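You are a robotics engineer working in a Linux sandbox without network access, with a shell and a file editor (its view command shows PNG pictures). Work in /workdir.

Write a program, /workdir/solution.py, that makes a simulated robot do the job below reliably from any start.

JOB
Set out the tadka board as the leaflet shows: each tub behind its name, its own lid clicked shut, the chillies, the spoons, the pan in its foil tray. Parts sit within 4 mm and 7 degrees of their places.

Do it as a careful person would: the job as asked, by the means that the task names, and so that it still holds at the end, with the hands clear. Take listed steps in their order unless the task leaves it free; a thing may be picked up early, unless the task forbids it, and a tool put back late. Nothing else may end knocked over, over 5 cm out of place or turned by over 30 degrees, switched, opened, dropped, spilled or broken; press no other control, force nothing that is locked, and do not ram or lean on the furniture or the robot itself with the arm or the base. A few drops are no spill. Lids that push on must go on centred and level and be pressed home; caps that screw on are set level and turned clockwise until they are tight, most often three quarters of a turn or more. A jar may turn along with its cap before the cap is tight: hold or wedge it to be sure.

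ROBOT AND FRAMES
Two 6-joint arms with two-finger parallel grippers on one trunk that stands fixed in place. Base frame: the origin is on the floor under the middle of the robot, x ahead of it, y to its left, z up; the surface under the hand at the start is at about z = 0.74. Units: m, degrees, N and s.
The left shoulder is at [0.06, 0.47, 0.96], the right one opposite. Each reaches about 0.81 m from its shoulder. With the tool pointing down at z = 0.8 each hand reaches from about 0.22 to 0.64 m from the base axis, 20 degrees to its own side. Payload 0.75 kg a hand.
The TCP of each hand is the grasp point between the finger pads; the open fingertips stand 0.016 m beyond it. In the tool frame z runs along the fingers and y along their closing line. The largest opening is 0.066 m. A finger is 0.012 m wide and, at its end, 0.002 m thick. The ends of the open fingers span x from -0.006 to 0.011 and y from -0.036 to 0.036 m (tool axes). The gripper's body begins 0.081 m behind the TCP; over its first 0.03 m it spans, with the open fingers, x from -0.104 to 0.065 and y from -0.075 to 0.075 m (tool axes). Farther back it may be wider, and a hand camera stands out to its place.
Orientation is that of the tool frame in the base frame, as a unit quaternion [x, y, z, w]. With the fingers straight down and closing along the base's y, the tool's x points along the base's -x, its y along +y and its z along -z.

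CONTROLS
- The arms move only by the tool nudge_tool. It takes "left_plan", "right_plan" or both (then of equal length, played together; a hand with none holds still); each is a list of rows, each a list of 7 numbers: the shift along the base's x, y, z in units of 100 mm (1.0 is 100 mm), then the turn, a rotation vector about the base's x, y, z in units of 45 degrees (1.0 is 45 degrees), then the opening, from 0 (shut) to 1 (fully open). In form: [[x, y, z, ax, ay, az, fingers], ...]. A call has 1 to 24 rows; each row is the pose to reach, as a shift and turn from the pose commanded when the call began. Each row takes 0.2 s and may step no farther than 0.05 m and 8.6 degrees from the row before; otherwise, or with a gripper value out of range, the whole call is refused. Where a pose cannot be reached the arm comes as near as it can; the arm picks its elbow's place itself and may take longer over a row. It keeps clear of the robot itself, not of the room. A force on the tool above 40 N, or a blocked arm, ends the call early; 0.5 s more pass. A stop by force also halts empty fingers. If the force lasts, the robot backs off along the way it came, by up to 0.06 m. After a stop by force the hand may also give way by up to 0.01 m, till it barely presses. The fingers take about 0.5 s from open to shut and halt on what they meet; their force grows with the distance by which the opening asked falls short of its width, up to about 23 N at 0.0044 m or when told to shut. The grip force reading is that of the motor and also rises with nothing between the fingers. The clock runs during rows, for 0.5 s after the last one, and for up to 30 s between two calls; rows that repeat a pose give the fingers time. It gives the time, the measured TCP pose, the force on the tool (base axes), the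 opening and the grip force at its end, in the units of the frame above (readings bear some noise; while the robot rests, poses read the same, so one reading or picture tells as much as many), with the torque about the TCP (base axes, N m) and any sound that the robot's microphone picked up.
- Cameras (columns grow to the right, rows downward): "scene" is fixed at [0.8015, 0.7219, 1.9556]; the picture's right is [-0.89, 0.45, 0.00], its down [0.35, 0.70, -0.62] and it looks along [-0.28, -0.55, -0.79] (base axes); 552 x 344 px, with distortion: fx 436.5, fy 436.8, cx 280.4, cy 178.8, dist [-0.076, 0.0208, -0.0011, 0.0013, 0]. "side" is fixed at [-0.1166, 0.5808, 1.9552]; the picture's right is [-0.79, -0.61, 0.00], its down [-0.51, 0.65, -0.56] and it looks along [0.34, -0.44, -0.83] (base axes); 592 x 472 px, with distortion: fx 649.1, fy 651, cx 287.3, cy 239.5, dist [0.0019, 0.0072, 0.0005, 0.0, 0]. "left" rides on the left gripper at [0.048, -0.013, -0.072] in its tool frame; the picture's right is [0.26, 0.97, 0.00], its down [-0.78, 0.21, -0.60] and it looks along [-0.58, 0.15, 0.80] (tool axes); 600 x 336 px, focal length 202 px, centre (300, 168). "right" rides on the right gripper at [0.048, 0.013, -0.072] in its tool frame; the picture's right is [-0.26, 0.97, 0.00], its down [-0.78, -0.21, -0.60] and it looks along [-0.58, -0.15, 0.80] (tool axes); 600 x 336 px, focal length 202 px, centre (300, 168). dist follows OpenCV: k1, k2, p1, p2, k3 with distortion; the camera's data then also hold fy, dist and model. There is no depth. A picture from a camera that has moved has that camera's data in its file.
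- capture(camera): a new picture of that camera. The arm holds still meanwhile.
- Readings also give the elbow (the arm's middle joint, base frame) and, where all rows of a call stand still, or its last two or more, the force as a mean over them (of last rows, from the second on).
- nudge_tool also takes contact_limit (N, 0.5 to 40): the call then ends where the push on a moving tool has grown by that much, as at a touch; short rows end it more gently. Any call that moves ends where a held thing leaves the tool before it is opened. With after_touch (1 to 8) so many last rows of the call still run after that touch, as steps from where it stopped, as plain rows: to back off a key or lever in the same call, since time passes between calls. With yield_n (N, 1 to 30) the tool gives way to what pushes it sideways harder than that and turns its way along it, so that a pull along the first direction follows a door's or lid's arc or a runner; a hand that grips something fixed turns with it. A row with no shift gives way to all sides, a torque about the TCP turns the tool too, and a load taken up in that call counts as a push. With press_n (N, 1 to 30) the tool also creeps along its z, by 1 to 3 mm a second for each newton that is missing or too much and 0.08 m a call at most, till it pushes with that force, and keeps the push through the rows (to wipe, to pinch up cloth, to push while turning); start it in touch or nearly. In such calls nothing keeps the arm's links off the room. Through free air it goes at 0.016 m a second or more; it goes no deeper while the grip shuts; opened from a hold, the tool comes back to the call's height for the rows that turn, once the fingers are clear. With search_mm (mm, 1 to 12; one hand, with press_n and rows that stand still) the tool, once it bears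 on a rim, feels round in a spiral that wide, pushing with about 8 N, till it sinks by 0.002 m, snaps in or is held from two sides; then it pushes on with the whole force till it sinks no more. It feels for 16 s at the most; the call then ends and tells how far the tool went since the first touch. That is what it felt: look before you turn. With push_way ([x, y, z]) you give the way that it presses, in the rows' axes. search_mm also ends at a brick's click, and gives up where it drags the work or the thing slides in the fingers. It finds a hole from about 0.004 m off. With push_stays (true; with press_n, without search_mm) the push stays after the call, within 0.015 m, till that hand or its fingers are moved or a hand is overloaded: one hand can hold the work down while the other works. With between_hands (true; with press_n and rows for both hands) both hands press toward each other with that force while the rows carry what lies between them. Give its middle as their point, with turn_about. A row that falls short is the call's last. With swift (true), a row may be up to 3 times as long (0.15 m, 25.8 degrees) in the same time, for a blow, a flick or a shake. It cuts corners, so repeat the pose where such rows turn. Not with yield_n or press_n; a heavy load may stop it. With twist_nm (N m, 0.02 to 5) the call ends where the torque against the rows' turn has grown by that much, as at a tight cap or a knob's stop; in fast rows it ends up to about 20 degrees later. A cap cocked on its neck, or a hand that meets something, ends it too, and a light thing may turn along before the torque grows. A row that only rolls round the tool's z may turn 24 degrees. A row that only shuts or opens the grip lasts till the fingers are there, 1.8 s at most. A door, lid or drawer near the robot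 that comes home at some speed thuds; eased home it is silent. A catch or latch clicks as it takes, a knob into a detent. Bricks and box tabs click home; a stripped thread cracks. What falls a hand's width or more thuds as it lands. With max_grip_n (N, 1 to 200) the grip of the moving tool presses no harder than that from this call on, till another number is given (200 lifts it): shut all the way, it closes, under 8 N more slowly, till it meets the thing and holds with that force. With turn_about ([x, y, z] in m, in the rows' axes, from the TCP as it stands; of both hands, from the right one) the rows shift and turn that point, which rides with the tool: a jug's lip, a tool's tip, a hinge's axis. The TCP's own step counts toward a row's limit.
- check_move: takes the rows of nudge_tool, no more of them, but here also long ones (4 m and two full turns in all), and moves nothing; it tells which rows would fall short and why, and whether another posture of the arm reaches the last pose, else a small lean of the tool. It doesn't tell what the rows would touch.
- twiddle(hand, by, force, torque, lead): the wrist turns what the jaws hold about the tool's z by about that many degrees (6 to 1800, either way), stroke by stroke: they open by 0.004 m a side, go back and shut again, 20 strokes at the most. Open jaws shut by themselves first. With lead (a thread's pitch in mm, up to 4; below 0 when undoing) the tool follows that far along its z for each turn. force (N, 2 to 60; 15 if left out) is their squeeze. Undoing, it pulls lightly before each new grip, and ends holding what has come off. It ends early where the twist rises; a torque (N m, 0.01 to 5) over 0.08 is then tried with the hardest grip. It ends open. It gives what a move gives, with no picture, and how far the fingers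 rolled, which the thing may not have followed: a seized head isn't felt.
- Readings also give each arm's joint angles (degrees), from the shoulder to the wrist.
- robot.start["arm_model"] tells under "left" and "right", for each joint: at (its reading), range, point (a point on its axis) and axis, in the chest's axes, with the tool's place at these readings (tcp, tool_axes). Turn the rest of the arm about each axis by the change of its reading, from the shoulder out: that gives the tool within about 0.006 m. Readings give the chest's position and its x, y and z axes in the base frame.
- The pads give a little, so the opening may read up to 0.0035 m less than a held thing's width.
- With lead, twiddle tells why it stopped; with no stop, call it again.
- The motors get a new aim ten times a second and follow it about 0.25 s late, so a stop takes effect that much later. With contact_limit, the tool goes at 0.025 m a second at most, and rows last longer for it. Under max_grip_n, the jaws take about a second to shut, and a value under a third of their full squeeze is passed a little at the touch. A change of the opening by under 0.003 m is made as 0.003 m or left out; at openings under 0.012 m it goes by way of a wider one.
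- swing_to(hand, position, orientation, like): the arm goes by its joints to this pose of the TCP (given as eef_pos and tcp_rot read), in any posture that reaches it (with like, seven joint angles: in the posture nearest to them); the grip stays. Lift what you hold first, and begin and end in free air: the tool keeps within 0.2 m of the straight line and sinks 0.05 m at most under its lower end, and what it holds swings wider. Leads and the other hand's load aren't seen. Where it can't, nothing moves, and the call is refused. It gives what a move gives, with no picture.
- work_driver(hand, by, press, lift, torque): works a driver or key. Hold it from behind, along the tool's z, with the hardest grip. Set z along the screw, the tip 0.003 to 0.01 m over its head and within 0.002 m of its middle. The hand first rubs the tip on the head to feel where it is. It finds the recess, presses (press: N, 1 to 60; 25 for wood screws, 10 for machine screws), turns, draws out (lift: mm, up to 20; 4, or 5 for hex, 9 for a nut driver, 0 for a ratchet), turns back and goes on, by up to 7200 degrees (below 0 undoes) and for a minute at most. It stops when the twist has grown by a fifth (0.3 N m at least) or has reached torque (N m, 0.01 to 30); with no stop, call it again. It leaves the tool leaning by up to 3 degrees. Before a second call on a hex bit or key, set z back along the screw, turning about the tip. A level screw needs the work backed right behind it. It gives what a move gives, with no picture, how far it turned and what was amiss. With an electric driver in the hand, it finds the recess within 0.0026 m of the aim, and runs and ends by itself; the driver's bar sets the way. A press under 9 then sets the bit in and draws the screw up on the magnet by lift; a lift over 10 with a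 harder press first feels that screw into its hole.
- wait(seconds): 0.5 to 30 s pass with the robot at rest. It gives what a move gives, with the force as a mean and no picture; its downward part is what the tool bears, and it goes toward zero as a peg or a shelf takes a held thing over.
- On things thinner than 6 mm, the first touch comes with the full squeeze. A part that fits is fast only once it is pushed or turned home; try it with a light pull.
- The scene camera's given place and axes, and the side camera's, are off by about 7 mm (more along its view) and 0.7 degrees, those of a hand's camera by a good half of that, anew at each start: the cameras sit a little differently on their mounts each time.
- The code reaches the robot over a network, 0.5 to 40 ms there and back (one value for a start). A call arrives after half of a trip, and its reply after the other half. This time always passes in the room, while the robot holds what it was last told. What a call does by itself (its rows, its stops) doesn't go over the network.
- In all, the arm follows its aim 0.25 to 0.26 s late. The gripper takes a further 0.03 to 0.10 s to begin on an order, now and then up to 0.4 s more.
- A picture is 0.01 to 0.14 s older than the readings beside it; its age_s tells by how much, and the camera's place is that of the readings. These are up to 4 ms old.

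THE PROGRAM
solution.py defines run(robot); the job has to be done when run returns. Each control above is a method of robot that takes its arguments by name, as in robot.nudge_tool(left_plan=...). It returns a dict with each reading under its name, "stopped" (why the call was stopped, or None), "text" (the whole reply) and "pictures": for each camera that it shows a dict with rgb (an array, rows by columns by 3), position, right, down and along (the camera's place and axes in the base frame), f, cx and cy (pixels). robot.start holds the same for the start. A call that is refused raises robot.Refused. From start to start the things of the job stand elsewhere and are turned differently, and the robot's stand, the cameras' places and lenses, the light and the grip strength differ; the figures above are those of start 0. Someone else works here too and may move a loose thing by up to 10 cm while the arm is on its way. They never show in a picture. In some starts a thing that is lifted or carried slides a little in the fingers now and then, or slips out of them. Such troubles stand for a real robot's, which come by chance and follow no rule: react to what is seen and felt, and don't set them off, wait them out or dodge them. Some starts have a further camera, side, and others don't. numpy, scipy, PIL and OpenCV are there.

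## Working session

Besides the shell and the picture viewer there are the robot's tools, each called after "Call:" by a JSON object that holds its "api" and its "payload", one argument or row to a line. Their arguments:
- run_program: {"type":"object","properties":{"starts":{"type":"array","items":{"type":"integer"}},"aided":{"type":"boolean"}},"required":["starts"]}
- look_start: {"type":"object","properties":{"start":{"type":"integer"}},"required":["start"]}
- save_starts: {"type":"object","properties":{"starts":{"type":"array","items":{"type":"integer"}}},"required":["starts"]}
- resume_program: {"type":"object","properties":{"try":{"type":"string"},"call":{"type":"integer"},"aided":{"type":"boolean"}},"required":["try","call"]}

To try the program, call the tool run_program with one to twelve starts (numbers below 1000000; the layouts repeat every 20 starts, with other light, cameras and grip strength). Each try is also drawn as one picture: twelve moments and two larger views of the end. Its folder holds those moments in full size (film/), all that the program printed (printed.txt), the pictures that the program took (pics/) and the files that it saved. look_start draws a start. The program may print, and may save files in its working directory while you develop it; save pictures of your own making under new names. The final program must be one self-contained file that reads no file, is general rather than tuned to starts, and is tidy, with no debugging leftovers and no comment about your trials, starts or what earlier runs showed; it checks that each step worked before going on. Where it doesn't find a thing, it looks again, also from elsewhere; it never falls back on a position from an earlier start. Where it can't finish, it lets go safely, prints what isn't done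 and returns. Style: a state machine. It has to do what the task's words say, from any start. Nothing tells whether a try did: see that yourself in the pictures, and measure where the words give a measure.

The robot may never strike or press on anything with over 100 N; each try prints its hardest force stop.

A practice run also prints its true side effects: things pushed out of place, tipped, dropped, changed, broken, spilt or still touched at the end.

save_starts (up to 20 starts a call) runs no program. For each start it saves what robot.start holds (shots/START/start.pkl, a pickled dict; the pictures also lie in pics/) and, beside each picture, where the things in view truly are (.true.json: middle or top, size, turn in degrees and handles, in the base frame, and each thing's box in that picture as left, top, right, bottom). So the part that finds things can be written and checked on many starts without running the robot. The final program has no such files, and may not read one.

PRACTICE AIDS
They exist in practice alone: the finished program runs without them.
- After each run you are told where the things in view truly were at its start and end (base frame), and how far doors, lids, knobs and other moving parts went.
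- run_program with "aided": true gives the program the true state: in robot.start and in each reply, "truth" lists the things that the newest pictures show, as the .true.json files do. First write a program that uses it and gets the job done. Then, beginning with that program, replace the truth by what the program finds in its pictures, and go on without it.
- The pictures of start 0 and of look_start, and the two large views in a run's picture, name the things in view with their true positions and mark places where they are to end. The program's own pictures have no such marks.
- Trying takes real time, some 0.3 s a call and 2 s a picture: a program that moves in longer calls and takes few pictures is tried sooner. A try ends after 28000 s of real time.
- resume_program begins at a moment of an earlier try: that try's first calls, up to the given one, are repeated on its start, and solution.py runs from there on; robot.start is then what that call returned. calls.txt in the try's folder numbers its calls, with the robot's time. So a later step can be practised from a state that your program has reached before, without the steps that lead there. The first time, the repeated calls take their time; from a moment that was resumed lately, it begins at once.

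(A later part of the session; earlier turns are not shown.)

```bash
cd /workdir && python3 - <<'E'
import re
def sub(f,a,b):
    s=open(f).read(); assert s.count(a)==1,(f,a,s.count(a)); open(f,'w').write(s.replace(a,b))
sub('src/24_gripper.py','1 * MM + 0.08 * (FINGERTIP','1 * MM + 0.05 * (FINGERTIP')
sub('src/26_things.py','''        super().__init__(name, pose((slot, SLOT_Y, SLOT_FLOOR)))
''','''        super().__init__(name, pose((slot, SLOT_Y, SLOT_FLOOR)))
        self.body[1] = Solid(self.bowl, np.array([2 * radius, 2 * radius, depth]) * MM, True)
''')
sub('src/26_things.py','10 * MM, 24 * MM, 30.0','10 * MM, 21 * MM, 30.0')
sub('src/45_scene.py','self.chillies, self.spoons, [self.foil]','self.chillies, self.spoons[::-1], [self.foil]')
E
cat > dev/ed.py <<'E'
def sub(f,a,b,n=1):
    f='/workdir/src/'+f if not f.startswith('/') else f
    import glob
    if not f.endswith('.py'): f=glob.glob(f+'*')[0]
    s=open(f).read(); assert s.count(a)==n,(f,a,s.count(a)); open(f,'w').write(s.replace(a,b))
E
cd dev && cat > p6.py <<'E'
from p1 import *
for s in range(20):
    sc,arms=world(s); p=sc.chillies[2]; sc.chillies[0].place=sc.chillies[1].place=None; a=arms[0]; out=[]
    for nm,xs,ys,rs in (('base',[-10],[0],[0]),('+8',[8],[0],[0]),('yaw12',[-10,8],[-12,12],[0]),('yaw24',[-10,8],[-24,24],[0]),('roll8',[-10,8],[0],[-8,8]),('roll14',[-10,8],[0],[-14,14]),('both',[-10,8],[-12,12],[-8,8])):
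        T=[]
        for x,y,r,h,l in itertools.product(xs,ys,rs,(0,180),LEANS):
            R=rot_z((h+y)*DEG)@rot_x(r*DEG)@rot_y(math.pi-l*DEG); T.append(pose(np.array([x,0,5])*MM-R@FINGERTIP,R))
        e=ease(a,p.place@np.array(T),p.gape,[],sc.obstacles(p)); e2=ease(a,pose((max(.38,min(.48,p.place[0,3]-.13)),-.02,BOARD_TOP),rot_z(-90*DEG))@p.goal@np.array(T),p.gape,[],[]); out.append(f'{nm} {np.minimum(e,e2).max():.2f}')
    print(s,*out)
E
python3 p6.py
```

```text
0 base -0.00 +8 -0.00 yaw12 0.17 yaw24 0.78 roll8 -0.00 roll14 0.43 both 0.51
1 base -0.00 +8 -0.00 yaw12 0.33 yaw24 0.70 roll8 -0.00 roll14 0.69 both 0.63
2 base -0.00 +8 -0.00 yaw12 0.28 yaw24 0.43 roll8 0.25 roll14 0.51 both 0.31
3 base -0.00 +8 -0.00 yaw12 -0.00 yaw24 0.50 roll8 -0.00 roll14 0.48 both 0.48
4 base -0.00 +8 -0.00 yaw12 0.27 yaw24 0.87 roll8 0.22 roll14 0.43 both 0.52
5 base -0.00 +8 -0.00 yaw12 0.25 yaw24 0.76 roll8 0.22 roll14 0.42 both 0.46
6 base -0.00 +8 -0.00 yaw12 0.30 yaw24 -0.00 roll8 -0.00 roll14 -0.00 both -0.00
7 base -0.00 +8 -0.00 yaw12 -0.00 yaw24 0.61 roll8 -0.00 roll14 0.33 both 0.35
8 base -0.00 +8 -0.00 yaw12 0.30 yaw24 0.84 roll8 0.28 roll14 0.43 both 0.52
9 base -0.00 +8 -0.00 yaw12 -0.00 yaw24 -0.00 roll8 -0.00 roll14 0.53 both -0.00
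10 base -0.00 +8 -0.00 yaw12 -0.00 yaw24 -0.00 roll8 -0.00 roll14 -0.00 both -0.00
11 base -0.00 +8 -0.00 yaw12 -0.00 yaw24 0.72 roll8 -0.00 roll14 0.43 both 0.40
12 base -0.00 +8 -0.00 yaw12 -0.00 yaw24 -0.00 roll8 -0.00 roll14 -0.00 both -0.00
13 base -0.00 +8 -0.00 yaw12 -0.00 yaw24 0.69 roll8 -0.00 roll14 0.42 both 0.47
14 base -0.00 +8 -0.00 yaw12 0.20 yaw24 0.74 roll8 0.16 roll14 0.34 both 0.41
15 base 1.00 +8 1.00 yaw12 1.00 yaw24 1.00 roll8 1.00 roll14 1.00 both 1.00
16 base -0.00 +8 -0.00 yaw12 -0.00 yaw24 0.62 roll8 -0.00 roll14 0.36 both 0.34
17 base -0.00 +8 -0.00 yaw12 -0.00 yaw24 0.41 roll8 -0.00 roll14 0.44 both 0.45
18 base -0.00 +8 -0.00 yaw12 0.23 yaw24 0.73 roll8 0.20 roll14 0.37 both 0.38
19 base -0.00 +8 -0.00 yaw12 -0.00 yaw24 0.81 roll8 -0.00 roll14 0.50 both 0.60
```

```bash
cd /workdir/dev && python3 - <<'E'
from ed import sub
sub('26_','''    least_share = 0.5
    grasps = ()
''','''    least_share = 0.5
    swivels = (0,)                              # by how many degrees a touch may have turned it
    grasps = ()
''')
sub('26_','''    """Its tip points along +x."""''','''    """Its tip points along +x. Where there is little room it is taken askew, and may turn in the grip."""''')
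sub('26_','''    grasps = pinches((-10, 0, 5), (0, 180))
    girth, gape, squeeze = 18.2 * MM, 30 * MM, 4.0''','''    swivels = (0, -16, 16, -32, 32)
    grasps = [grasp for skew in (0, -12, 12, -24, 24, -36, 36)
              for grasp in pinches((-10, 0, 5), (skew, 180 + skew), cost=abs(skew) / 40)]
    girth, gape, squeeze = 18.2 * MM, 38 * MM, 4.0''')
sub('45_','''        fit = fit_thing(thing, thing.place, views, solids, 20, leeway)
''','''        fit = max((fit_thing(thing, spun(thing.place, turn * DEG, thing.centre), views, solids, 20, leeway)
                   for turn in thing.swivels), key=lambda fit: fit.merit)
''')
sub('60_','''arm.width < girth + 5 * MM''','''arm.width < self.part.gape - 4 * MM''')
sub('60_','''        self.transfer.origin = inverse(self.scene.board.place) @ part.place
        tool = part.place @ grasp
''','''        tool = part.place @ grasp
''')
sub('60_','''        self.held = self.taken = twisted(inverse(grasp), off, np.zeros(3))
''','''        self.held = twisted(inverse(grasp), off, np.zeros(3))
        if len(part.swivels) > 1 and self.scene.refit(part, [self.look(arm)]):
            self.held = inverse(arm.tool) @ part.place
        self.taken, self.transfer.origin = self.held, inverse(self.scene.board.place) @ part.place
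''')
E
cd /workdir && python3 dev/build.py && cd dev && timeout 550 python3 p3.py 0 6 9 10 12 14 15
```

```text
0 front 0.24 (12, array([ 0.37, -0.02]), -90) (12, [array([-140.,  -61.,    9.]), array([139., -69.,   9.])]) 0.6 0.5
    ['foil tray x1 4s']
6 front 0.35 (39, array([0.48, 0.01]), -90) (29, [array([ -66., -126.,    8.]), array([139.,  13.,   9.])]) 0.9 0.4
    ['ghee tub x2 0s', 'right chilli x2 3s']
9 front 0.30 (13, array([ 0.43, -0.01]), -88) (13, [array([-140.,  -61.,    9.]), array([139., -69.,   9.])]) 0.6 0.3
    ['right chilli x2 6s', 'foil tray x1 3s']
10 front 0.35 (18, array([ 0.48, -0.04]), -90) (18, [array([-140.,  -61.,    9.]), array([139., -67.,   9.])]) 0.7 0.3
    ['right chilli x2 3s', 'small spoon NONE']
12 front 0.33 (12, array([0.46, 0.  ]), -90) (12, [array([ -72., -126.,    9.]), array([139.,  11.,   9.])]) 0.6 0.2
    ['right chilli x2 5s', 'foil tray x1 3s']
14 front 0.24 (13, array([ 0.37, -0.01]), -2) (13, [array([109., 122.,   9.]), array([ -72., -126.,    9.])]) 10.6 0.3
    ['ghee tub x2 3s']
15 front 0.25 (21, array([ 0.38, -0.01]), -90) (21, [array([-140.,  -61.,    9.]), array([139., -69.,   9.])]) 0.5 0.3
    ['medium spoon NONE', 'large spoon x2 1s']
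```

```bash
cd /workdir/dev && sed -i 's/for p in sc.chillies+sc.spoons:/for p in sc.chillies: p.place=sc.board.place@p.goal\nfor p in sc.spoons[::-1]:/' p4.py && python3 p4.py 15 0.38 -0.01 | sed -n 1,26p; python3 p4.py 10 0.48 -0.04 | grep -v "back\|sup\|open"
```

```text
small spoon [565. 336. 753.] -92
   here left free [ 0.3 -0.   0.   0.3  0.   0.4  0.  -0.   0.   0.3 -0.  -0.  -0.  -0. ]
     room [  1.   6.  12.  18.   4.   5.   7.  11.  16.  17.  -8. -29. -18. -18.] 
     back [ 11.  17.  22.  29.  12.  14.  18.  21.  26.  25.  -4. -31. -25. -18.] 
     up [ 12.  12.  13.  15.  17.  16.  17.  17.  18.  19.  20.  -5. -21. -18.] 
     open [ 18.  23.  28.  33.  25.  18.  23.  29.  34.  38.   1. -28. -23. -19.] 
     sup [ 50.  49.  49.  48.  30.  63.  62.  62.  61.  43.  19.  -6. -38. -86.]
   goal left free [ 1.  1.  1.  1.  1.  1.  1.  1.  1.  1.  0.  0. -0. -0.]
     room [ 12.  11.  11.  11.  12.  25.  24.  24.  24.  15.   4.  -3. -20. -16.] 
     back [ 29.  27.  26.  23.  15.  42.  40.  39.  36.  21.  13.  -2. -15. -18.] 
     up [42. 41. 41. 41. 26. 55. 54. 54. 54. 38. 19.  7. -9. -6.] 
     open [ 55.  52.  47.  42.  28.  68.  64.  60.  54.  39.  16.  -9. -14. -14.] 
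     sup [ 48.  47.  47.  46.  28.  61.  60.  60.  59.  41.  17.  -8. -23. -71.]
medium spoon [567. 388. 753.] -92
   here left free [ 0. -0. -0. -0. -0.  0. -0. -0.  0. -0. -0. -0. -0. -0.]
     room [ 43.  42.  38.  21.   3.  52.  52.  51.  34.  16.  -8. -29. -18. -17.] 
     back [ 49.  47.  45.  32.  12.  60.  58.  56.  45.  25.  -5. -31. -25. -19.] 
     up [ 65.  65.  66.  51.  33.  76.  76.  77.  64.  46.  22.  -3. -21. -18.] 
     open [ 68.  64.  59.  49.  24.  81.  77.  71.  62.  37.   0. -28. -26. -20.] 
     sup [ 49.  49.  49.  47.  30.  62.  62.  62.  60.  43.  18.  -6. -38. -86.]
   goal left free [ 1.  1.  1.  1.  1.  1.  1.  1.  1.  1.  0.  0.  0. -0.]
     room [-1.  3.  7. 11. 12.  1.  4.  6. 10. 13.  4. -3. -7. -9.] 
     back [ 8. 13. 17. 21. 21. 11. 14. 17. 21. 23. 16. -1. -6. -7.] 
     up [ 8.  9.  9. 10. 12. 13. 13. 13. 13. 14. 14. 10. -9. -6.] 
     open [15. 19. 24. 29. 34. 18. 23. 27. 30. 34. 35. 12. -2. -7.] 
     sup [ 48.  47.  47.  46.  28.  61.  60.  60.  59.  41.  17.  -8. -23. -71.]
small spoon [669. 241. 753.] -87
   here left free [ 1.   0.9  0.6  0.5  0.7  1.   0.9  0.6  0.5  0.7  0.   0.  -0.  -0. ]
     room [  0.   5.  12.  18.   4.   0.   4.   9.  14.  17.  -8. -29. -18. -18.] 
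     up [  3.   5.   8.  11.  13.   9.   9.  10.  11.  13.  14.  -5. -21. -18.] 
   goal left free [-0. -0. -0. -0. -0. -0. -0. -0. -0.  0. -0. -0. -0. -0.]
     room [ 12.  11.  11.  11.  12.  25.  24.  24.  24.  15.   4.  -3. -20. -16.] 
     up [42. 41. 41. 41. 26. 55. 54. 54. 54. 38. 19.  7. -9. -6.] 
medium spoon [666. 293. 753.] -87
   here left free [ 1.   0.6  0.3  0.3  0.6  1.   0.7  0.4  0.3  0.6  0.   0.   0.  -0. ]
     room [ 25.  32.  38.  21.   3.  32.  37.  44.  34.  16.  -8. -29. -18. -17.] 
     up [ 45.  48.  52.  51.  33.  54.  55.  56.  57.  46.  22.  -3. -21. -18.] 
   goal left free [-0.  -0.   0.7  1.   1.  -0.  -0.   0.6  1.   1.   0.  -0.  -0.  -0. ]
     room [-1.  3.  7. 11. 12.  1.  4.  6. 10. 13.  4. -3. -7. -9.] 
     up [ 8.  9.  9. 10. 12. 13. 13. 13. 13. 14. 14. 10. -9. -6.] 
large spoon [673. 189. 753.] -87
   here left free [ 0.6  1.   0.8  0.7  0.8  0.5  1.   0.9  0.7  0.8  0.   0.  -0.  -0. ]
     room [ 67.  55.  43.  28.  16.  77.  68.  55.  39.  24.  14.  -2. -15. -18.] 
     up [ 84.  78.  71.  54.  38.  91.  85.  78.  67.  50.  29.  -5. -10.  -9.] 
   goal left free [ 0.6  1.   1.   1.   1.   0.5  1.   1.   1.   1.   0.   0.  -0.  -0. ]
     room [-1.  5. 10. 11. 12.  2.  4.  8. 13. 17.  4. -3. -7. -7.] 
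     up [ 8.  8.  9. 12. 13. 12. 13. 14. 14. 15. 16. 10. -9. -6.] 
```

```bash
cd /workdir/dev && python3 - <<'E'
from ed import sub
sub('10_','[-170, -100, 20, -160, 13, -172]','[-170, -100, 20, -160, 8, -172]')
sub('26_','''    grasps = (pinches((0, 0, 53), [90], (30, 37, 45, 55, 65), 35, 4)
              + pinches((0, 0, 66), [90], (30, 37, 45, 55, 65, 80, 95, 110, 125), 35, 4, 0.15))
''','''    grasps = (pinches((0, 0, 48), [90], (24, 30), 35, 4, 0.15) + pinches((0, 0, 53), [90], (30, 37, 45, 55, 65), 35, 4)
              + pinches((0, 0, 66), [90], (37, 45, 55, 65, 80, 95, 110, 125), 35, 4, 0.15))
''')
sub('55_','''                  for x in self.front + 0.13 + np.arange(8) * 0.02 for y in np.arange(-12, 9) * 0.01
                  if x > 0.36]
        places = [place for place, room in zip(places, self.room(places)) if room > 3 * MM]
        scores = [self.handiness(place) for place in places]
        least = 1.25 * self.handiness(start)
''','''                  for x in self.nearest + np.arange(-2, 8) * 0.018 for y in np.arange(-12, 9) * 0.01 if x > 0.36]
        places = [place for place, room in zip(places, self.room(places)) if room > 3 * MM]
        scores = [self.handiness(place) for place in places]
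        least = 1.25 * self.handiness(start)
''')
sub('55_','''        self.front = np.vstack(feet)[:, 0].min() - 0.03
''','''        self.nearest = np.vstack(feet)[:, 0].min() + 0.1
''')
sub('55_','''        """The mean share of its grasps by which a part can be brought to its goal on the board."""''','''        """The mean share of its grasps by which a part reaches its goal; less if the board may overhang."""''')
sub('55_','''        return math.exp(np.mean(np.log(np.array(shares or [1.0]) + 0.005)))''','''        overhang = max(0.0, self.nearest - board[0, 3])
        return math.exp(np.mean(np.log(np.array(shares or [1.0]) + 0.002)) - overhang / 0.1)''')
sub('/workdir/dev/p3.py',"f'front {bp.front:.2f}'","f'nearest {bp.nearest:.2f}'")
E
cat > p7.py <<'E'
from p1 import *
sc,arms=world(0)
for p in sc.spoons:
    dense=np.vstack([blend(pose(a),pose(b),t)[:3,3] for a,b in zip(p.clouds[1],np.roll(p.clouds[1],1,0)) for t in (0,.5)])
    out=[]
    for T in p.tools:
        l=apply(inverse(T),dense); d=16.3*MM-l[:,2]; inner=5*MM+.1*d-.7*MM; back=-.4*MM-.36*d
        gap=np.maximum(inner-np.abs(l[:,1]),(back-l[:,0])*.94); gap=np.where(d<0,9,gap); out.append(gap.min()*1000)
    print(p.name,np.round(out))
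E
cd /workdir && python3 dev/build.py && cd dev && python3 p7.py && timeout 550 python3 p3.py 3 6 7 10 12 15 16
```

```text
large spoon [  -3.    1.    0.    4.    8.   14.   19.    0.    3.    6.    9.   13.   15. 9000. 9000.]
medium spoon [  -3.    1.    0.    4.    9.   14.   19.    1.    3.    7.   10.   13.   16. 9000. 9000.]
small spoon [   0.    1.    0.    4.    8.   14.   19.    1.    3.    6.    9.   13.   15. 9000. 9000.]
3 nearest 0.42 (19, array([0.42, 0.  ]), -90) (19, [array([-140.,  -61.,    9.]), array([139., -69.,   9.])]) 0.6 0.3
    ['ghee tub x2 1s', 'foil tray x1 4s']
6 nearest 0.48 (39, array([0.48, 0.01]), -90) (29, [array([139., -72.,   9.]), array([109., 122.,   9.])]) 0.9 0.3
    ['ghee tub x2 0s', 'right chilli x2 3s']
7 nearest 0.36 (12, array([ 0.38, -0.02]), -89) (12, [array([-140.,  -59.,    9.]), array([139.,  13.,   9.])]) 0.5 0.3
    ['foil tray x1 3s']
10 nearest 0.48 (23, array([ 0.44, -0.04]), -90) (23, [array([-140.,  -61.,    9.]), array([139., -69.,   9.])]) 0.7 0.3
    ['right chilli x2 4s']
12 nearest 0.46 (12, array([0.46, 0.  ]), -90) (12, [array([-140.,  -61.,    9.]), array([139.,  13.,   9.])]) 0.7 0.2
    ['right chilli x2 5s', 'foil tray x1 3s']
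15 nearest 0.38 (21, array([ 0.38, -0.01]), -90) (21, [array([-140.,  -61.,    9.]), array([139., -67.,   9.])]) 0.6 0.4
    ['medium spoon NONE', 'large spoon x2 1s']
16 nearest 0.36 (16, array([ 0.38, -0.02]), -89) (16, [array([-140.,  -59.,    9.]), array([139.,  13.,   9.])]) 0.5 0.4
    ['medium spoon NONE']
```

```bash
cd /workdir/dev && python3 - <<'E'
from ed import sub
sub('26_','''    grasps = (pinches((0, 0, 48), [90], (24, 30), 35, 4, 0.15) + pinches((0, 0, 53), [90], (30, 37, 45, 55, 65), 35, 4)
              + pinches((0, 0, 66), [90], (37, 45, 55, 65, 80, 95, 110, 125), 35, 4, 0.15))
''','''    grasps = (pinches((0, 0, 48), [90], (29, 33), 40, 4, 0.3) + pinches((0, 0, 53), [90], (37, 45, 55, 65), 40, 4)
              + pinches((0, 0, 66), [90], (37, 45, 55, 65, 80, 95, 110, 125), 40, 4, 0.15))
''')
E
cat > p8.py <<'E'
from p1 import *
for s in (15,16,7):
    sc,arms=world(s); p=sc.spoons[1]; a=arms[0]
    for T in (p.place@p.tools)[:6]:
        print(s,[(a.joints(x)[3:5]/DEG).round() for x in (T,backed(T,STANDOFF),raised(T,.06))])
E
python3 p8.py
```

```text
15 [array([14., 18.]), array([12., 22.]), array([ 9., 27.])]
15 [array([24., 12.]), array([20., 16.]), array([14., 21.])]
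15 [array([47.,  8.]), array([35., 11.]), array([21., 16.])]
15 [array([139.,  11.]), array([127.,  10.]), array([77.,  7.])]
15 [array([160.,  27.]), array([158.,  27.]), array([150.,  18.])]
15 [array([165.,  44.]), array([164.,  47.]), array([162.,  35.])]
16 [array([20., 17.]), array([17., 21.]), array([13., 26.])]
16 [array([35., 12.]), array([28., 15.]), array([19., 20.])]
16 [array([65.,  8.]), array([48., 11.]), array([29., 15.])]
16 [array([136.,  14.]), array([124.,  13.]), array([88.,  9.])]
16 [array([156.,  30.]), array([152.,  30.]), array([144.,  20.])]
16 [array([161.,  47.]), array([159.,  49.]), array([157.,  37.])]
7 [array([23., 17.]), array([19., 22.]), array([15., 26.])]
7 [array([39., 12.]), array([31., 16.]), array([22., 20.])]
7 [array([68.,  9.]), array([52., 12.]), array([33., 16.])]
7 [array([132.,  15.]), array([120.,  14.]), array([88., 11.])]
7 [array([153.,  30.]), array([149.,  30.]), array([141.,  21.])]
7 [array([158.,  47.]), array([156.,  50.]), array([154.,  38.])]
```

```bash
cd /workdir/dev && cat > p8.py <<'E'
from p1 import *
for s in (15,16):
    sc,arms=world(s); sc.board.place=pose((.38,-.01,BOARD_TOP),rot_z(-90*DEG))
    for p in sc.tubs+sc.lids+sc.chillies+sc.spoons[2:]: p.place=sc.board.place@p.goal
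    p=sc.spoons[1]; a=arms[0]; pl=Planner(sc,arms,p)
    print(pl.eases(p.place)[0],pl.eases(pl.goals()[0])[0],pl.plan() is not None)
    T=(pl.goals()[0]@p.tools)[:2]; print(room_at(T,*gripper_points(p.gape),pl.obstacles))
    pts,need=gripper_points(p.gape); W=apply(T[0],pts)
    for th in (*sc.parts,sc.board):
        if th is p: continue
        for k,s in enumerate(th.solids()):
            d=s.distance(W)-need
            if d.min()<.004: print(th.name,k,d.min()*1000,pts[d.argmin()]*1000,s.size*1000,s.place[:3,3]*1000,W[d.argmin()]*1000)
E
python3 p8.py
```

```text
[ 0.41  0.   -0.   -0.   -0.   -0.    0.    0.    0.   -0.   -0.   -0.   -0.   -0.  ] [ 0.    0.45  0.6   0.96  1.    1.    0.65  0.93  1.    1.    0.    0.    0.   -0.  ] False
[-0.  0.]
small spoon 0 1.853579765283951 [-14.44 -29.24 -22.7 ] [12.   2.  89.2] [494.   21.1 768. ] [493.72  31.86 854.95]
small spoon 1 -2.0130105462158667 [-18.4 -34.3 -33.7] [18. 18.  6.] [493.3  21.1 865.2] [491.85  26.8  866.49]
[ 0.36  0.    0.    0.    0.   -0.    0.    0.    0.   -0.   -0.   -0.   -0.   -0.  ] [ 0.    0.45  0.6   0.96  1.    1.    0.65  0.93  1.    1.    0.    0.    0.   -0.  ] False
[-0.  0.]
small spoon 0 1.853579765283951 [-14.44 -29.24 -22.7 ] [12.   2.  89.2] [494.   21.1 768. ] [493.72  31.86 854.95]
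small spoon 1 -2.0130105462158667 [-18.4 -34.3 -33.7] [18. 18.  6.] [493.3  21.1 865.2] [491.85  26.8  866.49]
```

```bash
cd /workdir/dev && python3 - <<'E'
from ed import sub
sub('45_','''        self.steps = [self.tubs, self.lids, self.chillies, self.spoons[::-1], [self.foil], [self.pan]]''','''        middle_first = self.spoons[1:] + self.spoons[:1]
        self.steps = [self.tubs, self.lids, self.chillies, middle_first, [self.foil], [self.pan]]''')
E
cd /workdir && python3 dev/build.py dev/trace.py && cd dev && timeout 550 python3 p3.py 1 2 4 5 7 8 10 11 13 14 15 16 17 18 19 | cut -c1-60,200-
```

```text
1 nearest 0.42 (12, array([0.42, 0.  ]), -87) (12, [array([-
    ['small spoon NONE']
2 nearest 0.42 (17, array([ 0.42, -0.01]), -90) (17, [array(
    ['foil tray x1 4s']
4 nearest 0.37 (18, array([ 0.37, -0.02]), -88) (18, [array(
    ['foil tray x1 4s']
5 nearest 0.38 None None 0.5 0.0
    ['foil tray x1 4s']
7 nearest 0.36 (12, array([ 0.38, -0.02]), -89) (12, [array(
    ['foil tray x1 3s']
8 nearest 0.38 (16, array([ 0.38, -0.02]), -90) (16, [array(
    ['foil tray x1 4s']
10 nearest 0.48 (23, array([ 0.44, -0.04]), -90) (23, [array
    ['right chilli x2 4s']
11 nearest 0.36 (17, array([ 0.36, -0.02]), -90) (17, [array
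    ['foil tray x1 4s']
13 nearest 0.38 (14, array([ 0.38, -0.02]), -90) (14, [array
    ['foil tray x1 4s']
14 nearest 0.37 (13, array([ 0.37, -0.01]), -2) (13, [array(
    ['ghee tub x2 3s']
15 nearest 0.38 (21, array([ 0.38, -0.01]), -90) (21, [array
    ['large spoon x2 1s', 'foil tray x1 4s']
16 nearest 0.36 (16, array([ 0.38, -0.02]), -89) (16, [array
    ['foil tray x1 4s']
17 nearest 0.42 (11, array([ 0.42, -0.01]), -90) (11, [array
    ['foil tray x1 4s']
18 nearest 0.37 (22, array([ 0.37, -0.02]), -90) (22, [array
    ['foil tray x1 4s']
19 nearest 0.38 (9, array([ 0.38, -0.06]), -90) (9, [array([
    ['right chilli x2 12s', 'foil tray x1 4s']
```

Call:
{"api": "run_program", "payload": {
  "starts": [40]
}}

```text
start 40: the program ran to its end; ended at 87 s after 47 calls; force stops 0; side effects: none; picture: runs/013_start40/film.png
truly, at the start (base frame, m): tadka board middle [0.444, -0.033, 0.771], turned -92.0 degrees; ghee tub middle [0.54, -0.243, 0.773], turned -62.0 degrees; hing tub middle [0.477, -0.245, 0.773], turned -90.0 degrees; cumin tub middle [0.56, -0.391, 0.773], turned 8.0 degrees; mustard tub middle [0.477, -0.325, 0.773], turned -90.0 degrees; garlic tub middle [0.477, -0.405, 0.773], turned -90.0 degrees; turmeric tub middle [0.557, -0.325, 0.773], turned -90.0 degrees; large ghee spoon middle [0.573, 0.24, 0.818], turned -85.0 degrees; medium cumin spoon middle [0.561, 0.344, 0.811], turned -85.0 degrees; small hing spoon middle [0.563, 0.292, 0.806], turned -85.0 degrees; foil drip tray middle [0.455, 0.338, 0.762], turned -85.0 degrees; black tadka pan middle [0.333, 0.282, 0.77], turned -77.0 degrees; whole chilli middle [0.401, 0.198, 0.755], turned -94.0 degrees; whole chilli middle [0.453, 0.203, 0.755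], turned -85.0 degrees; whole chilli middle [0.505, 0.207, 0.755], turned -76.0 degrees; yellow lid middle [0.317, -0.325, 0.755], turned 90.0 degrees
truly, at the end (base frame, m): tadka board middle [0.444, -0.033, 0.771], turned -92.0 degrees; ghee tub middle [0.54, -0.243, 0.773], turned -62.0 degrees; hing tub middle [0.477, -0.245, 0.773], turned -90.0 degrees; cumin tub middle [0.56, -0.391, 0.773], turned 8.0 degrees; mustard tub middle [0.477, -0.325, 0.773], turned -90.0 degrees; garlic tub middle [0.477, -0.405, 0.773], turned -90.0 degrees; turmeric tub middle [0.557, -0.325, 0.773], turned -90.0 degrees; large ghee spoon middle [0.573, 0.24, 0.818], turned -85.0 degrees; medium cumin spoon middle [0.561, 0.344, 0.811], turned -85.0 degrees; small hing spoon middle [0.563, 0.292, 0.806], turned -85.0 degrees; foil drip tray middle [0.455, 0.338, 0.762], turned -85.0 degrees; black tadka pan middle [0.333, 0.282, 0.77], turned -77.0 degrees; whole chilli middle [0.401, 0.198, 0.755], turned -94.0 degrees; whole chilli middle [0.453, 0.203, 0.755], turned -85.0 degrees; whole chilli middle [0.505, 0.207, 0.755], turned -76.0 degrees; yellow lid middle [0.317, -0.325, 0.755], turned 90.0 degrees
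                           ~~~~~~~~~~~~^^^^^^^^^^^^
_pickle.PicklingError: Can't pickle <class '<run_path>.Calibration'>: import of module '<run_path>' failed

During handling of the above exception, another exception occurred:

Traceback (most recent call last):
  File "solution.py", line 2223, in run
    try: _run(R)
         ~~~~^^^
  File "solution.py", line 2129, in run
    job.run()
    ~~~~~~~^^
  File "solution.py", line 1773, in run
    except (Setback, self.robot.Refused) as setback:
                     ^^^^^^^^^^^^^^^^^^
AttributeError: 'NoneType' object has no attribute 'Refused'
```

```bash
cd /workdir/dev && python3 - <<'E'
from ed import sub
sub('10_','[-170, -100, 20, -160, 8, -172]','[-170, -100, 20, -160, 5, -172]')
sub('26_','10 * MM, 21 * MM, 30.0','10 * MM, 19 * MM, 30.0')
sub('/workdir/dev/trace.py','''            k=s.robot; s.robot=None; [setattr(a,'robot',None) for a in s.arms]; _SNAP.append((len(R.log)-1,len(_REC),name,pickle.dumps(s.__dict__))); s.robot=k; [setattr(a,'robot',k) for a in s.arms]
''','''            _SNAP.append((len(R.log)-1,len(_REC),name,_dumps(s.__dict__)))
''')
sub('/workdir/dev/trace.py','''def _fmt(''','''import io,zlib
class _P(pickle.Pickler):
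    def persistent_id(s,o):
        if isinstance(o,Rec): return '@robot'
        if isinstance(o,type) and o.__module__==__name__: return o.__name__
        if isinstance(o,dict) and 'pictures' in o: return ('@reply',{k:v for k,v in o.items() if k!='pictures'})
def _dumps(o): b=io.BytesIO(); _P(b).dump(o); return zlib.compress(b.getvalue(),1)
def _loads(b,robot):
    u=pickle.Unpickler(io.BytesIO(zlib.decompress(b))) if 0 else type('U',(pickle.Unpickler,),{'persistent_load':lambda s,p: robot if p=='@robot' else p[1] if isinstance(p,tuple) else globals()[p]})(io.BytesIO(zlib.decompress(b)))
    return u.load()
def _fmt(''')
sub('/workdir/dev/trace.py','''        import base64,zlib; d=pickle.loads(zlib.decompress(base64.b64decode(RESUME))); s.__dict__.update(d); s.robot=robot
        for a in s.arms: a.robot=robot
''','''        import base64; s.__dict__.update(_loads(base64.b64decode(RESUME),robot)); _REFRESH(s)
''')
sub('/workdir/dev/trace.py','''_init=Job''','''def _REFRESH(s):
    new=Scene(s.calibration)
    for a,b in zip(s.scene.parts+[s.scene.board],new.parts+[new.board]):
        for k in ('tools','liking','body','load','points','middle','reach','clouds','rests'):
            if k in b.__dict__: setattr(a,k,getattr(b,k))
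_init=Job''')
E
cd /workdir && python3 dev/build.py dev/trace.py && cat runs/013_start40/log.txt | head; cd dev; python3 p3.py 1 | cut -c1-60
```

```text
SURVEY  #0 t0
  loosen 100.0
  missing [] cpu 35
  board 0.444 -0.034 -92.2 cpu 35
Traceback (most recent call last):
  File "solution.py", line 1772, in run
    state = getattr(self, state.name.lower())()
  File "solution.py", line 2167, in g
    k=s.robot; s.robot=None; [setattr(a,'robot',None) for a in s.arms]; _SNAP.append((len(R.log)-1,len(_REC),name,pickle.dumps(s.__dict__))); s.robot=k; [setattr(a,'robot',k) for a in s.arms]
                                                                                                                  ~~~~~~~~~~~~^^^^^^^^^^^^
1 nearest 0.42 (13, array([ 0.42, -0.02]), -87) (13, [array(
    ['foil tray x1 4s']
```

Call:
{"api": "run_program", "payload": {
  "starts": [40]
}}

```text
start 40: the program ran to its end; ended at 1360 s after 1204 calls; force stops 0; side effects: td drip broken; picture: runs/014_start40/film.png
truly, at the start (base frame, m): tadka board middle [0.444, -0.033, 0.771], turned -92.0 degrees; ghee tub middle [0.54, -0.243, 0.773], turned -62.0 degrees; hing tub middle [0.477, -0.245, 0.773], turned -90.0 degrees; cumin tub middle [0.56, -0.391, 0.773], turned 8.0 degrees; mustard tub middle [0.477, -0.325, 0.773], turned -90.0 degrees; garlic tub middle [0.477, -0.405, 0.773], turned -90.0 degrees; turmeric tub middle [0.557, -0.325, 0.773], turned -90.0 degrees; large ghee spoon middle [0.573, 0.24, 0.818], turned -85.0 degrees; medium cumin spoon middle [0.561, 0.344, 0.811], turned -85.0 degrees; small hing spoon middle [0.563, 0.292, 0.806], turned -85.0 degrees; foil drip tray middle [0.455, 0.338, 0.762], turned -85.0 degrees; black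 tadka pan middle [0.333, 0.282, 0.77], turned -77.0 degrees; whole chilli middle [0.401, 0.198, 0.755], turned -94.0 degrees; whole chilli middle [0.453, 0.203, 0.755], turned -85.0 degrees; whole chilli middle [0.505, 0.207, 0.755], turned -76.0 degrees; yellow lid middle [0.317, -0.325, 0.755], turned 90.0 degrees
truly, at the end (base frame, m): tadka board middle [0.376, -0.018, 0.771], turned -91.0 degrees; ghee tub middle [0.468, -0.057, 0.776], turned -87.0 degrees; hing tub middle [0.468, -0.129, 0.776], turned -98.0 degrees; cumin tub middle [0.388, -0.055, 0.776], turned -91.0 degrees; mustard tub middle [0.388, -0.127, 0.776], turned -79.0 degrees; garlic tub middle [0.309, -0.054, 0.776], turned -91.0 degrees; turmeric tub middle [0.308, -0.128, 0.776], turned -93.0 degrees; large ghee spoon middle [0.499, 0.098, 0.833], turned -91.0 degrees; medium cumin spoon middle [0.496, 0.05, 0.827], turned -90.0 degrees; small hing spoon middle [0.493, 0.01, 0.821], turned -91.0 degrees; foil drip tray middle [0.317, 0.058, 0.765], turned 65.0 degrees; black tadka pan middle [0.275, 0.053, 0.777], turned -180.0 degrees; whole chilli middle [0.429, 0.014, 0.774], turned -1.0 degrees; whole chilli middle [0.428, 0.054, 0.774], turned -1.0 degrees; whole chilli middle [0.433, 0.096, 0.774], turned 1.0 degrees; yellow lid middle [0.468, -0.057, 0.797], turned -90.0 degrees
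Setback on trying to take the part (ghee tub): the fingers did not get round it
Setback on trying to take the part (ghee tub): the fingers did not get round it
Setback on trying to lower it into its place and let go (pan): the left arm was stopped: out of reach
Setback on trying to lower it into its place and let go (pan): the left arm was stopped: out of reach
Setback on trying to take the part (pan): the fingers did not get round it
Setback on trying to lower it into its place and let go (pan): it does not go in
Not done: turmeric tub, blue lid, pan
```

```bash
cd /workdir
wc -l runs/014_start40/log.txt; sed -n 1,135p runs/014_start40/log.txt | cut -c1-170
```

```text
633 runs/014_start40/log.txt
SURVEY  #0 t0
  loosen 100.0
  missing [] cpu 35
  board 0.444 -0.034 -92.2 cpu 35
BRING_BOARD  #47 t87
  loosen 8.0
  board 0.376 -0.019 -90.8 cpu 2
BRING_BOARD  #76 t169
  board 0.376 -0.019 -90.8 cpu 0
PLAN ghee tub #76 t169
  right head 25->-1 lean 20 off 0mm 0d cpu 0.3
APPROACH ghee tub #76 t169
  refit ghee tub p26 ok 0.92/52 change r[-0.   0.  -5.5] s[0.7 0.  0.3] doubt 11
GRASP ghee tub #79 t176
  !! Setback the fingers did not get round it
RECOVER ghee tub #83 t181
PLAN hing tub #86 t184
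  right head -15->-16 lean 30 off 0mm 0d cpu 0.4
APPROACH hing tub #86 t184
  refit hing tub p27 ok 0.85/59 change r[-0.  0. -0.] s[-0.7 -0.6  0.6] doubt 2
GRASP hing tub #88 t187
  w 40.8 g 10.7
CARRY hing tub #92 t193
SET_DOWN hing tub #93 t194
  held p28 0.91/43 r[-2.7  1.2 -4.3] s[-0.1  0.2 -0.1] w 40.8 board 1.00/68 doubt 4
  held p29 0.91/43 r[-3.1  1.5 -5.1] s[-0.1  0.4 -0.1] w 40.8 board 1.00/70 doubt 3
  lower [0. 0.] -> 0.1 r[-0.2  0.  -0.3] s[ 0.5 -0.4 -0. ] [-1.4, -0.6, 5.8]
CHECK hing tub #103 t202
  refit hing tub p30 ok 0.97/36 change r[-0.  -0.  -1.5] s[-0.4  0.3  0.1] miss r[-0.  -0.2 -1.8] s[0.3 0.1 0.1] doubt 4
PLAN cumin tub #105 t203
  right head 106->-1 lean 30 off 0mm 0d cpu 0.4
APPROACH cumin tub #105 t203
  refit cumin tub p31 ok 0.95/58 change r[ 0.  -0.  -4.5] s[0.1 0.2 0.1] doubt 9
GRASP cumin tub #107 t209
  w 41.2 g 10.4
CARRY cumin tub #112 t216
SET_DOWN cumin tub #114 t223
  held p32 0.91/45 r[ 4.7 -0.9  7.5] s[-0.1 -0.8 -0.8] w 41.2 board 0.94/254 doubt 7
  held p33 0.84/45 r[3.1 0.6 4.5] s[ 0.2 -0.5 -1.4] w 41.2 board 0.93/238 doubt 4
  lower [0. 0.] -> 6.8 r[ 0.5 -0.9 -0.2] s[2.3 0.8 0. ] [-3.0, -3.0, 9.2]
  held p34 0.88/42 r[ 1.  -0.8  2.9] s[-0.8 -0.  -6.9] w 41.4 board 0.92/243 doubt 8
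  held p35 0.86/42 r[ 2.9 -2.6  5.9] s[-0.5 -0.4 -6.8] w 41.4 board 0.95/205 doubt 11
  lower [0.  1.2] -> 15.4 r[ 0.4 -0.3  0.2] s[1.3 1.3 0. ] [-1.8, -2.3, 1.1]
  held p36 0.83/42 r[ 1.3 -0.5  3.3] s[-0.7 -0.  -7. ] w 41.4 board 0.93/219 doubt 9
  held p37 0.86/42 r[ 2.1 -1.9  4. ] s[-0.6 -0.3 -6.8] w 41.4 board 0.93/214 doubt 11
  lower [ 0.  -1.2] -> 0.3 r[ 0.  -0.1  0.1] s[ 0.3 -0.2  0. ] [-3.6, -6.2, 4.7]
CHECK cumin tub #153 t251
  refit cumin tub p38 ok 0.91/35 change r[ 0.  0. -4.] s[-1.   0.5 -0.3] miss r[ 0.1  0.  -3.9] s[-0.4 -0.6 -0.3] doubt 7
PLAN mustard tub #155 t252
  right head -1->-1 lean 10 off 0mm 0d cpu 0.4
APPROACH mustard tub #155 t252
  refit mustard tub p39 ok 0.94/54 change r[-0.  0.  0.] s[-0.5  1.6 -0.3] doubt 10
GRASP mustard tub #157 t256
  w 41.6 g 9.6
CARRY mustard tub #163 t263
SET_DOWN mustard tub #164 t266
  held p40 0.71/41 r[ 2.2 -2.5 14.8] s[-0.  -0.9 -1.2] w 41.6 board 1.00/87 doubt 33
  held p41 0.88/43 r[ 2.4  3.3 13.3] s[ 1.7 -0.4 -2.8] w 41.6 board 0.99/125 doubt 21
  lower [0. 0.] -> 1.0 r[ 0.5 -0.3 -0.1] s[0.4 0.4 0. ] [-0.2, -0.4, 7.7]
CHECK mustard tub #179 t278
  refit mustard tub p42 ok 0.82/34 change r[-0.  0. -0.] s[ 0.9  0.3 -0.3] miss r[ 0.3  0.5 -0.1] s[-1.1  1.4 -0.3] doubt 24
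PLAN garlic tub #181 t279
  right head 3->-1 lean 10 off 0mm 0d cpu 0.5
APPROACH garlic tub #181 t279
  refit garlic tub p43 ok 0.96/54 change r[-0.  -0.   0.5] s[-0.5 -0.5  1. ] doubt 9
GRASP garlic tub #183 t282
  w 41.4 g 9.5
CARRY garlic tub #187 t288
SET_DOWN garlic tub #188 t294
  held p44 1.00/42 r[ 2.1 -0.9 13.8] s[-0.6 -0.5  0.8] w 41.4 board 0.97/189 doubt 19
  held p45 1.00/42 r[-1.9 -0.9 -8.8] s[-0.5  0.2  0.8] w 41.4 board 0.96/251 doubt 1
  lower [0. 0.] -> 0.8 r[ 0.2 -0.1 -0. ] s[-0.1  1.2  0. ] [-0.7, -0.4, 5.2]
CHECK garlic tub #201 t304
  refit garlic tub p46 ok 0.88/34 change r[  0.    0.1 -18.5] s[ 0.9 -0.2  0.4] miss r[  0.1   0.2 -18.5] s[-1.1  0.8  0.4] doubt 24
PLAN garlic tub #203 t305
  left head -19->-1 lean 20 off 0mm 0d cpu 0.6
APPROACH garlic tub #203 t305
  refit garlic tub p47 ok 0.91/35 change r[  0.   0. -10.] s[-0.7 -0.4  0.1] miss r[  0.    0.2 -28.5] s[-0.7  0.2  0.5] doubt 1
GRASP garlic tub #206 t313
  w 40.8 g 10.3
CARRY garlic tub #210 t319
SET_DOWN garlic tub #211 t321
  held p48 0.70/40 r[-2.2 -1.4 -7.3] s[-2.7  0.4 -4. ] w 40.8 board 0.91/246 doubt 4
  held p49 0.95/42 r[-0.5 -8.8 -6.6] s[-1.6  0.5 -0.3] w 40.8 board 0.89/207 doubt 6
  held p50 0.98/42 r[ -1.7  -8.6 -10.9] s[-1.6  0.9 -0.4] w 40.8 board 0.90/237 doubt 9
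  lower [0. 0.] -> 17.5 r[-0.7 -0.5 -0.1] s[ 1.3 -2.9  0. ] [-3.0, 6.3, 0.3]
  held p51 0.98/42 r[ -1.8  -8.8 -11.4] s[-1.6  1.  -0.4] w 40.8 board 0.91/216 doubt 9
  lower [0.  1.2] -> 0.2 r[ 0.1 -0.1 -0.1] s[ 1.4 -0.5  0. ] [-0.6, 2.2, 10.3]
CHECK garlic tub #235 t339
  refit garlic tub p52 ok 0.88/34 change r[ 0.  0. -2.] s[-0.  -0.   0.5] miss r[ 0.1  0.1 -2.1] s[0.4 1.5 0.5] doubt 22
PLAN turmeric tub #237 t340
  right head -2->-1 lean 20 off 0mm 0d cpu 0.4
APPROACH turmeric tub #237 t340
  refit turmeric tub p53 ok 0.91/57 change r[ 0. -0. -4.] s[ 0.9  0.4 -0.4] doubt 8
GRASP turmeric tub #240 t347
  w 41.2 g 9.8
CARRY turmeric tub #246 t355
SET_DOWN turmeric tub #247 t358
  held p54 0.93/42 r[-3.1  1.2 -7.4] s[ 0.4  0.3 -1.1] w 41.2 board 0.98/85 doubt 2
  held p55 0.95/43 r[-3.3  0.3 -7.8] s[ 0.7  0.3 -1. ] w 41.2 board 0.96/70 doubt 1
  lower [0. 0.] -> 0.7 r[-0.2 -0.2 -0.1] s[ 0.7 -0.9  0. ] [-1.9, -3.0, 7.6]
CHECK turmeric tub #261 t369
  refit turmeric tub p56 ok 0.91/35 change r[  0.1  -0.1 -20.5] s[ 0.4 -0.4  0.4] miss r[  0.3  -0.2 -20.6] s[1.4 1.3 0.4] doubt 21
PLAN turmeric tub #263 t370
  right head -6->14 lean 20 off 0mm 0d cpu 0.5
APPROACH turmeric tub #263 t370
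  refit turmeric tub p57 ok 0.89/35 change r[  0.1  -0.1 -17.5] s[-0.6  0.   0.3] miss r[  0.3  -0.2 -38.1] s[1.4 0.6 0.8] doubt 4
PLAN turmeric tub #265 t371
  right head -39->-1 lean 20 off 0mm 0d cpu 0.4
APPROACH turmeric tub #265 t371
  refit turmeric tub p58 ok 0.91/35 change r[-0.1  0.2 37. ] s[0.5 0.3 0.4] miss r[ 0.2 -0.2 -1.1] s[1.1 1.1 1.2] doubt 1
PLAN turmeric tub #267 t374
  right head -2->-1 lean 20 off 0mm 0d cpu 0.5
APPROACH turmeric tub #267 t374
  refit turmeric tub p59 ok 0.91/35 change r[  0.1  -0.2 -36.5] s[-0.8 -0.3  0. ] miss r[  0.3  -0.2 -37.6] s[1.4 0.3 1.2] doubt 4
PLAN turmeric tub #269 t376
  right head -38->-1 lean 20 off 0mm 0d cpu 0.4
APPROACH turmeric tub #269 t376
  refit turmeric tub p60 ok 0.89/36 change r[-0.1  0.2 36. ] s[0.5 0.7 0.3] miss r[ 0.2 -0.2 -1.6] s[0.7 0.8 1.5] doubt 1
PLAN turmeric tub #271 t379
  right head -2->-1 lean 20 off 0mm 0d cpu 0.5
APPROACH turmeric tub #271 t379
  refit turmeric tub p61 ok 0.97/35 change r[  0.1  -0.1 -16. ] s[-0.6 -0.6 -0. ] miss r[  0.2  -0.2 -17.6] s[1.3 0.2 1.5] doubt 21
PLAN turmeric tub #273 t382
  right head -3->14 lean 20 off 0mm 0d cpu 0.5
APPROACH turmeric tub #273 t382
  refit turmeric tub p62 ok 0.94/35 change r[  0.1  -0.1 -19.5] s[-0.2 -0.1 -0.1] miss r[  0.3  -0.2 -37.1] s[ 1.4 -0.   1.4] doubt 2
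PLAN turmeric tub #275 t384
  right head -38->-1 lean 20 off 0mm 0d cpu 0.4
APPROACH turmeric tub #275 t384
  refit turmeric tub p63 ok 0.97/36 change r[-0.1  0.2 36. ] s[1.  0.6 0.1] miss r[ 0.2 -0.2 -1.1] s[0.8 0.9 1.4] doubt 1
PLAN turmeric tub #277 t386
  right head -2->-1 lean 20 off 0mm 0d cpu 0.5
APPROACH turmeric tub #277 t386
  refit turmeric tub p64 ok 0.91/35 change r[  0.1  -0.1 -19. ] s[-0.8 -0.5  0.2] miss r[  0.3  -0.2 -20.1] s[1.4 0.2 1.6] doubt 20
```

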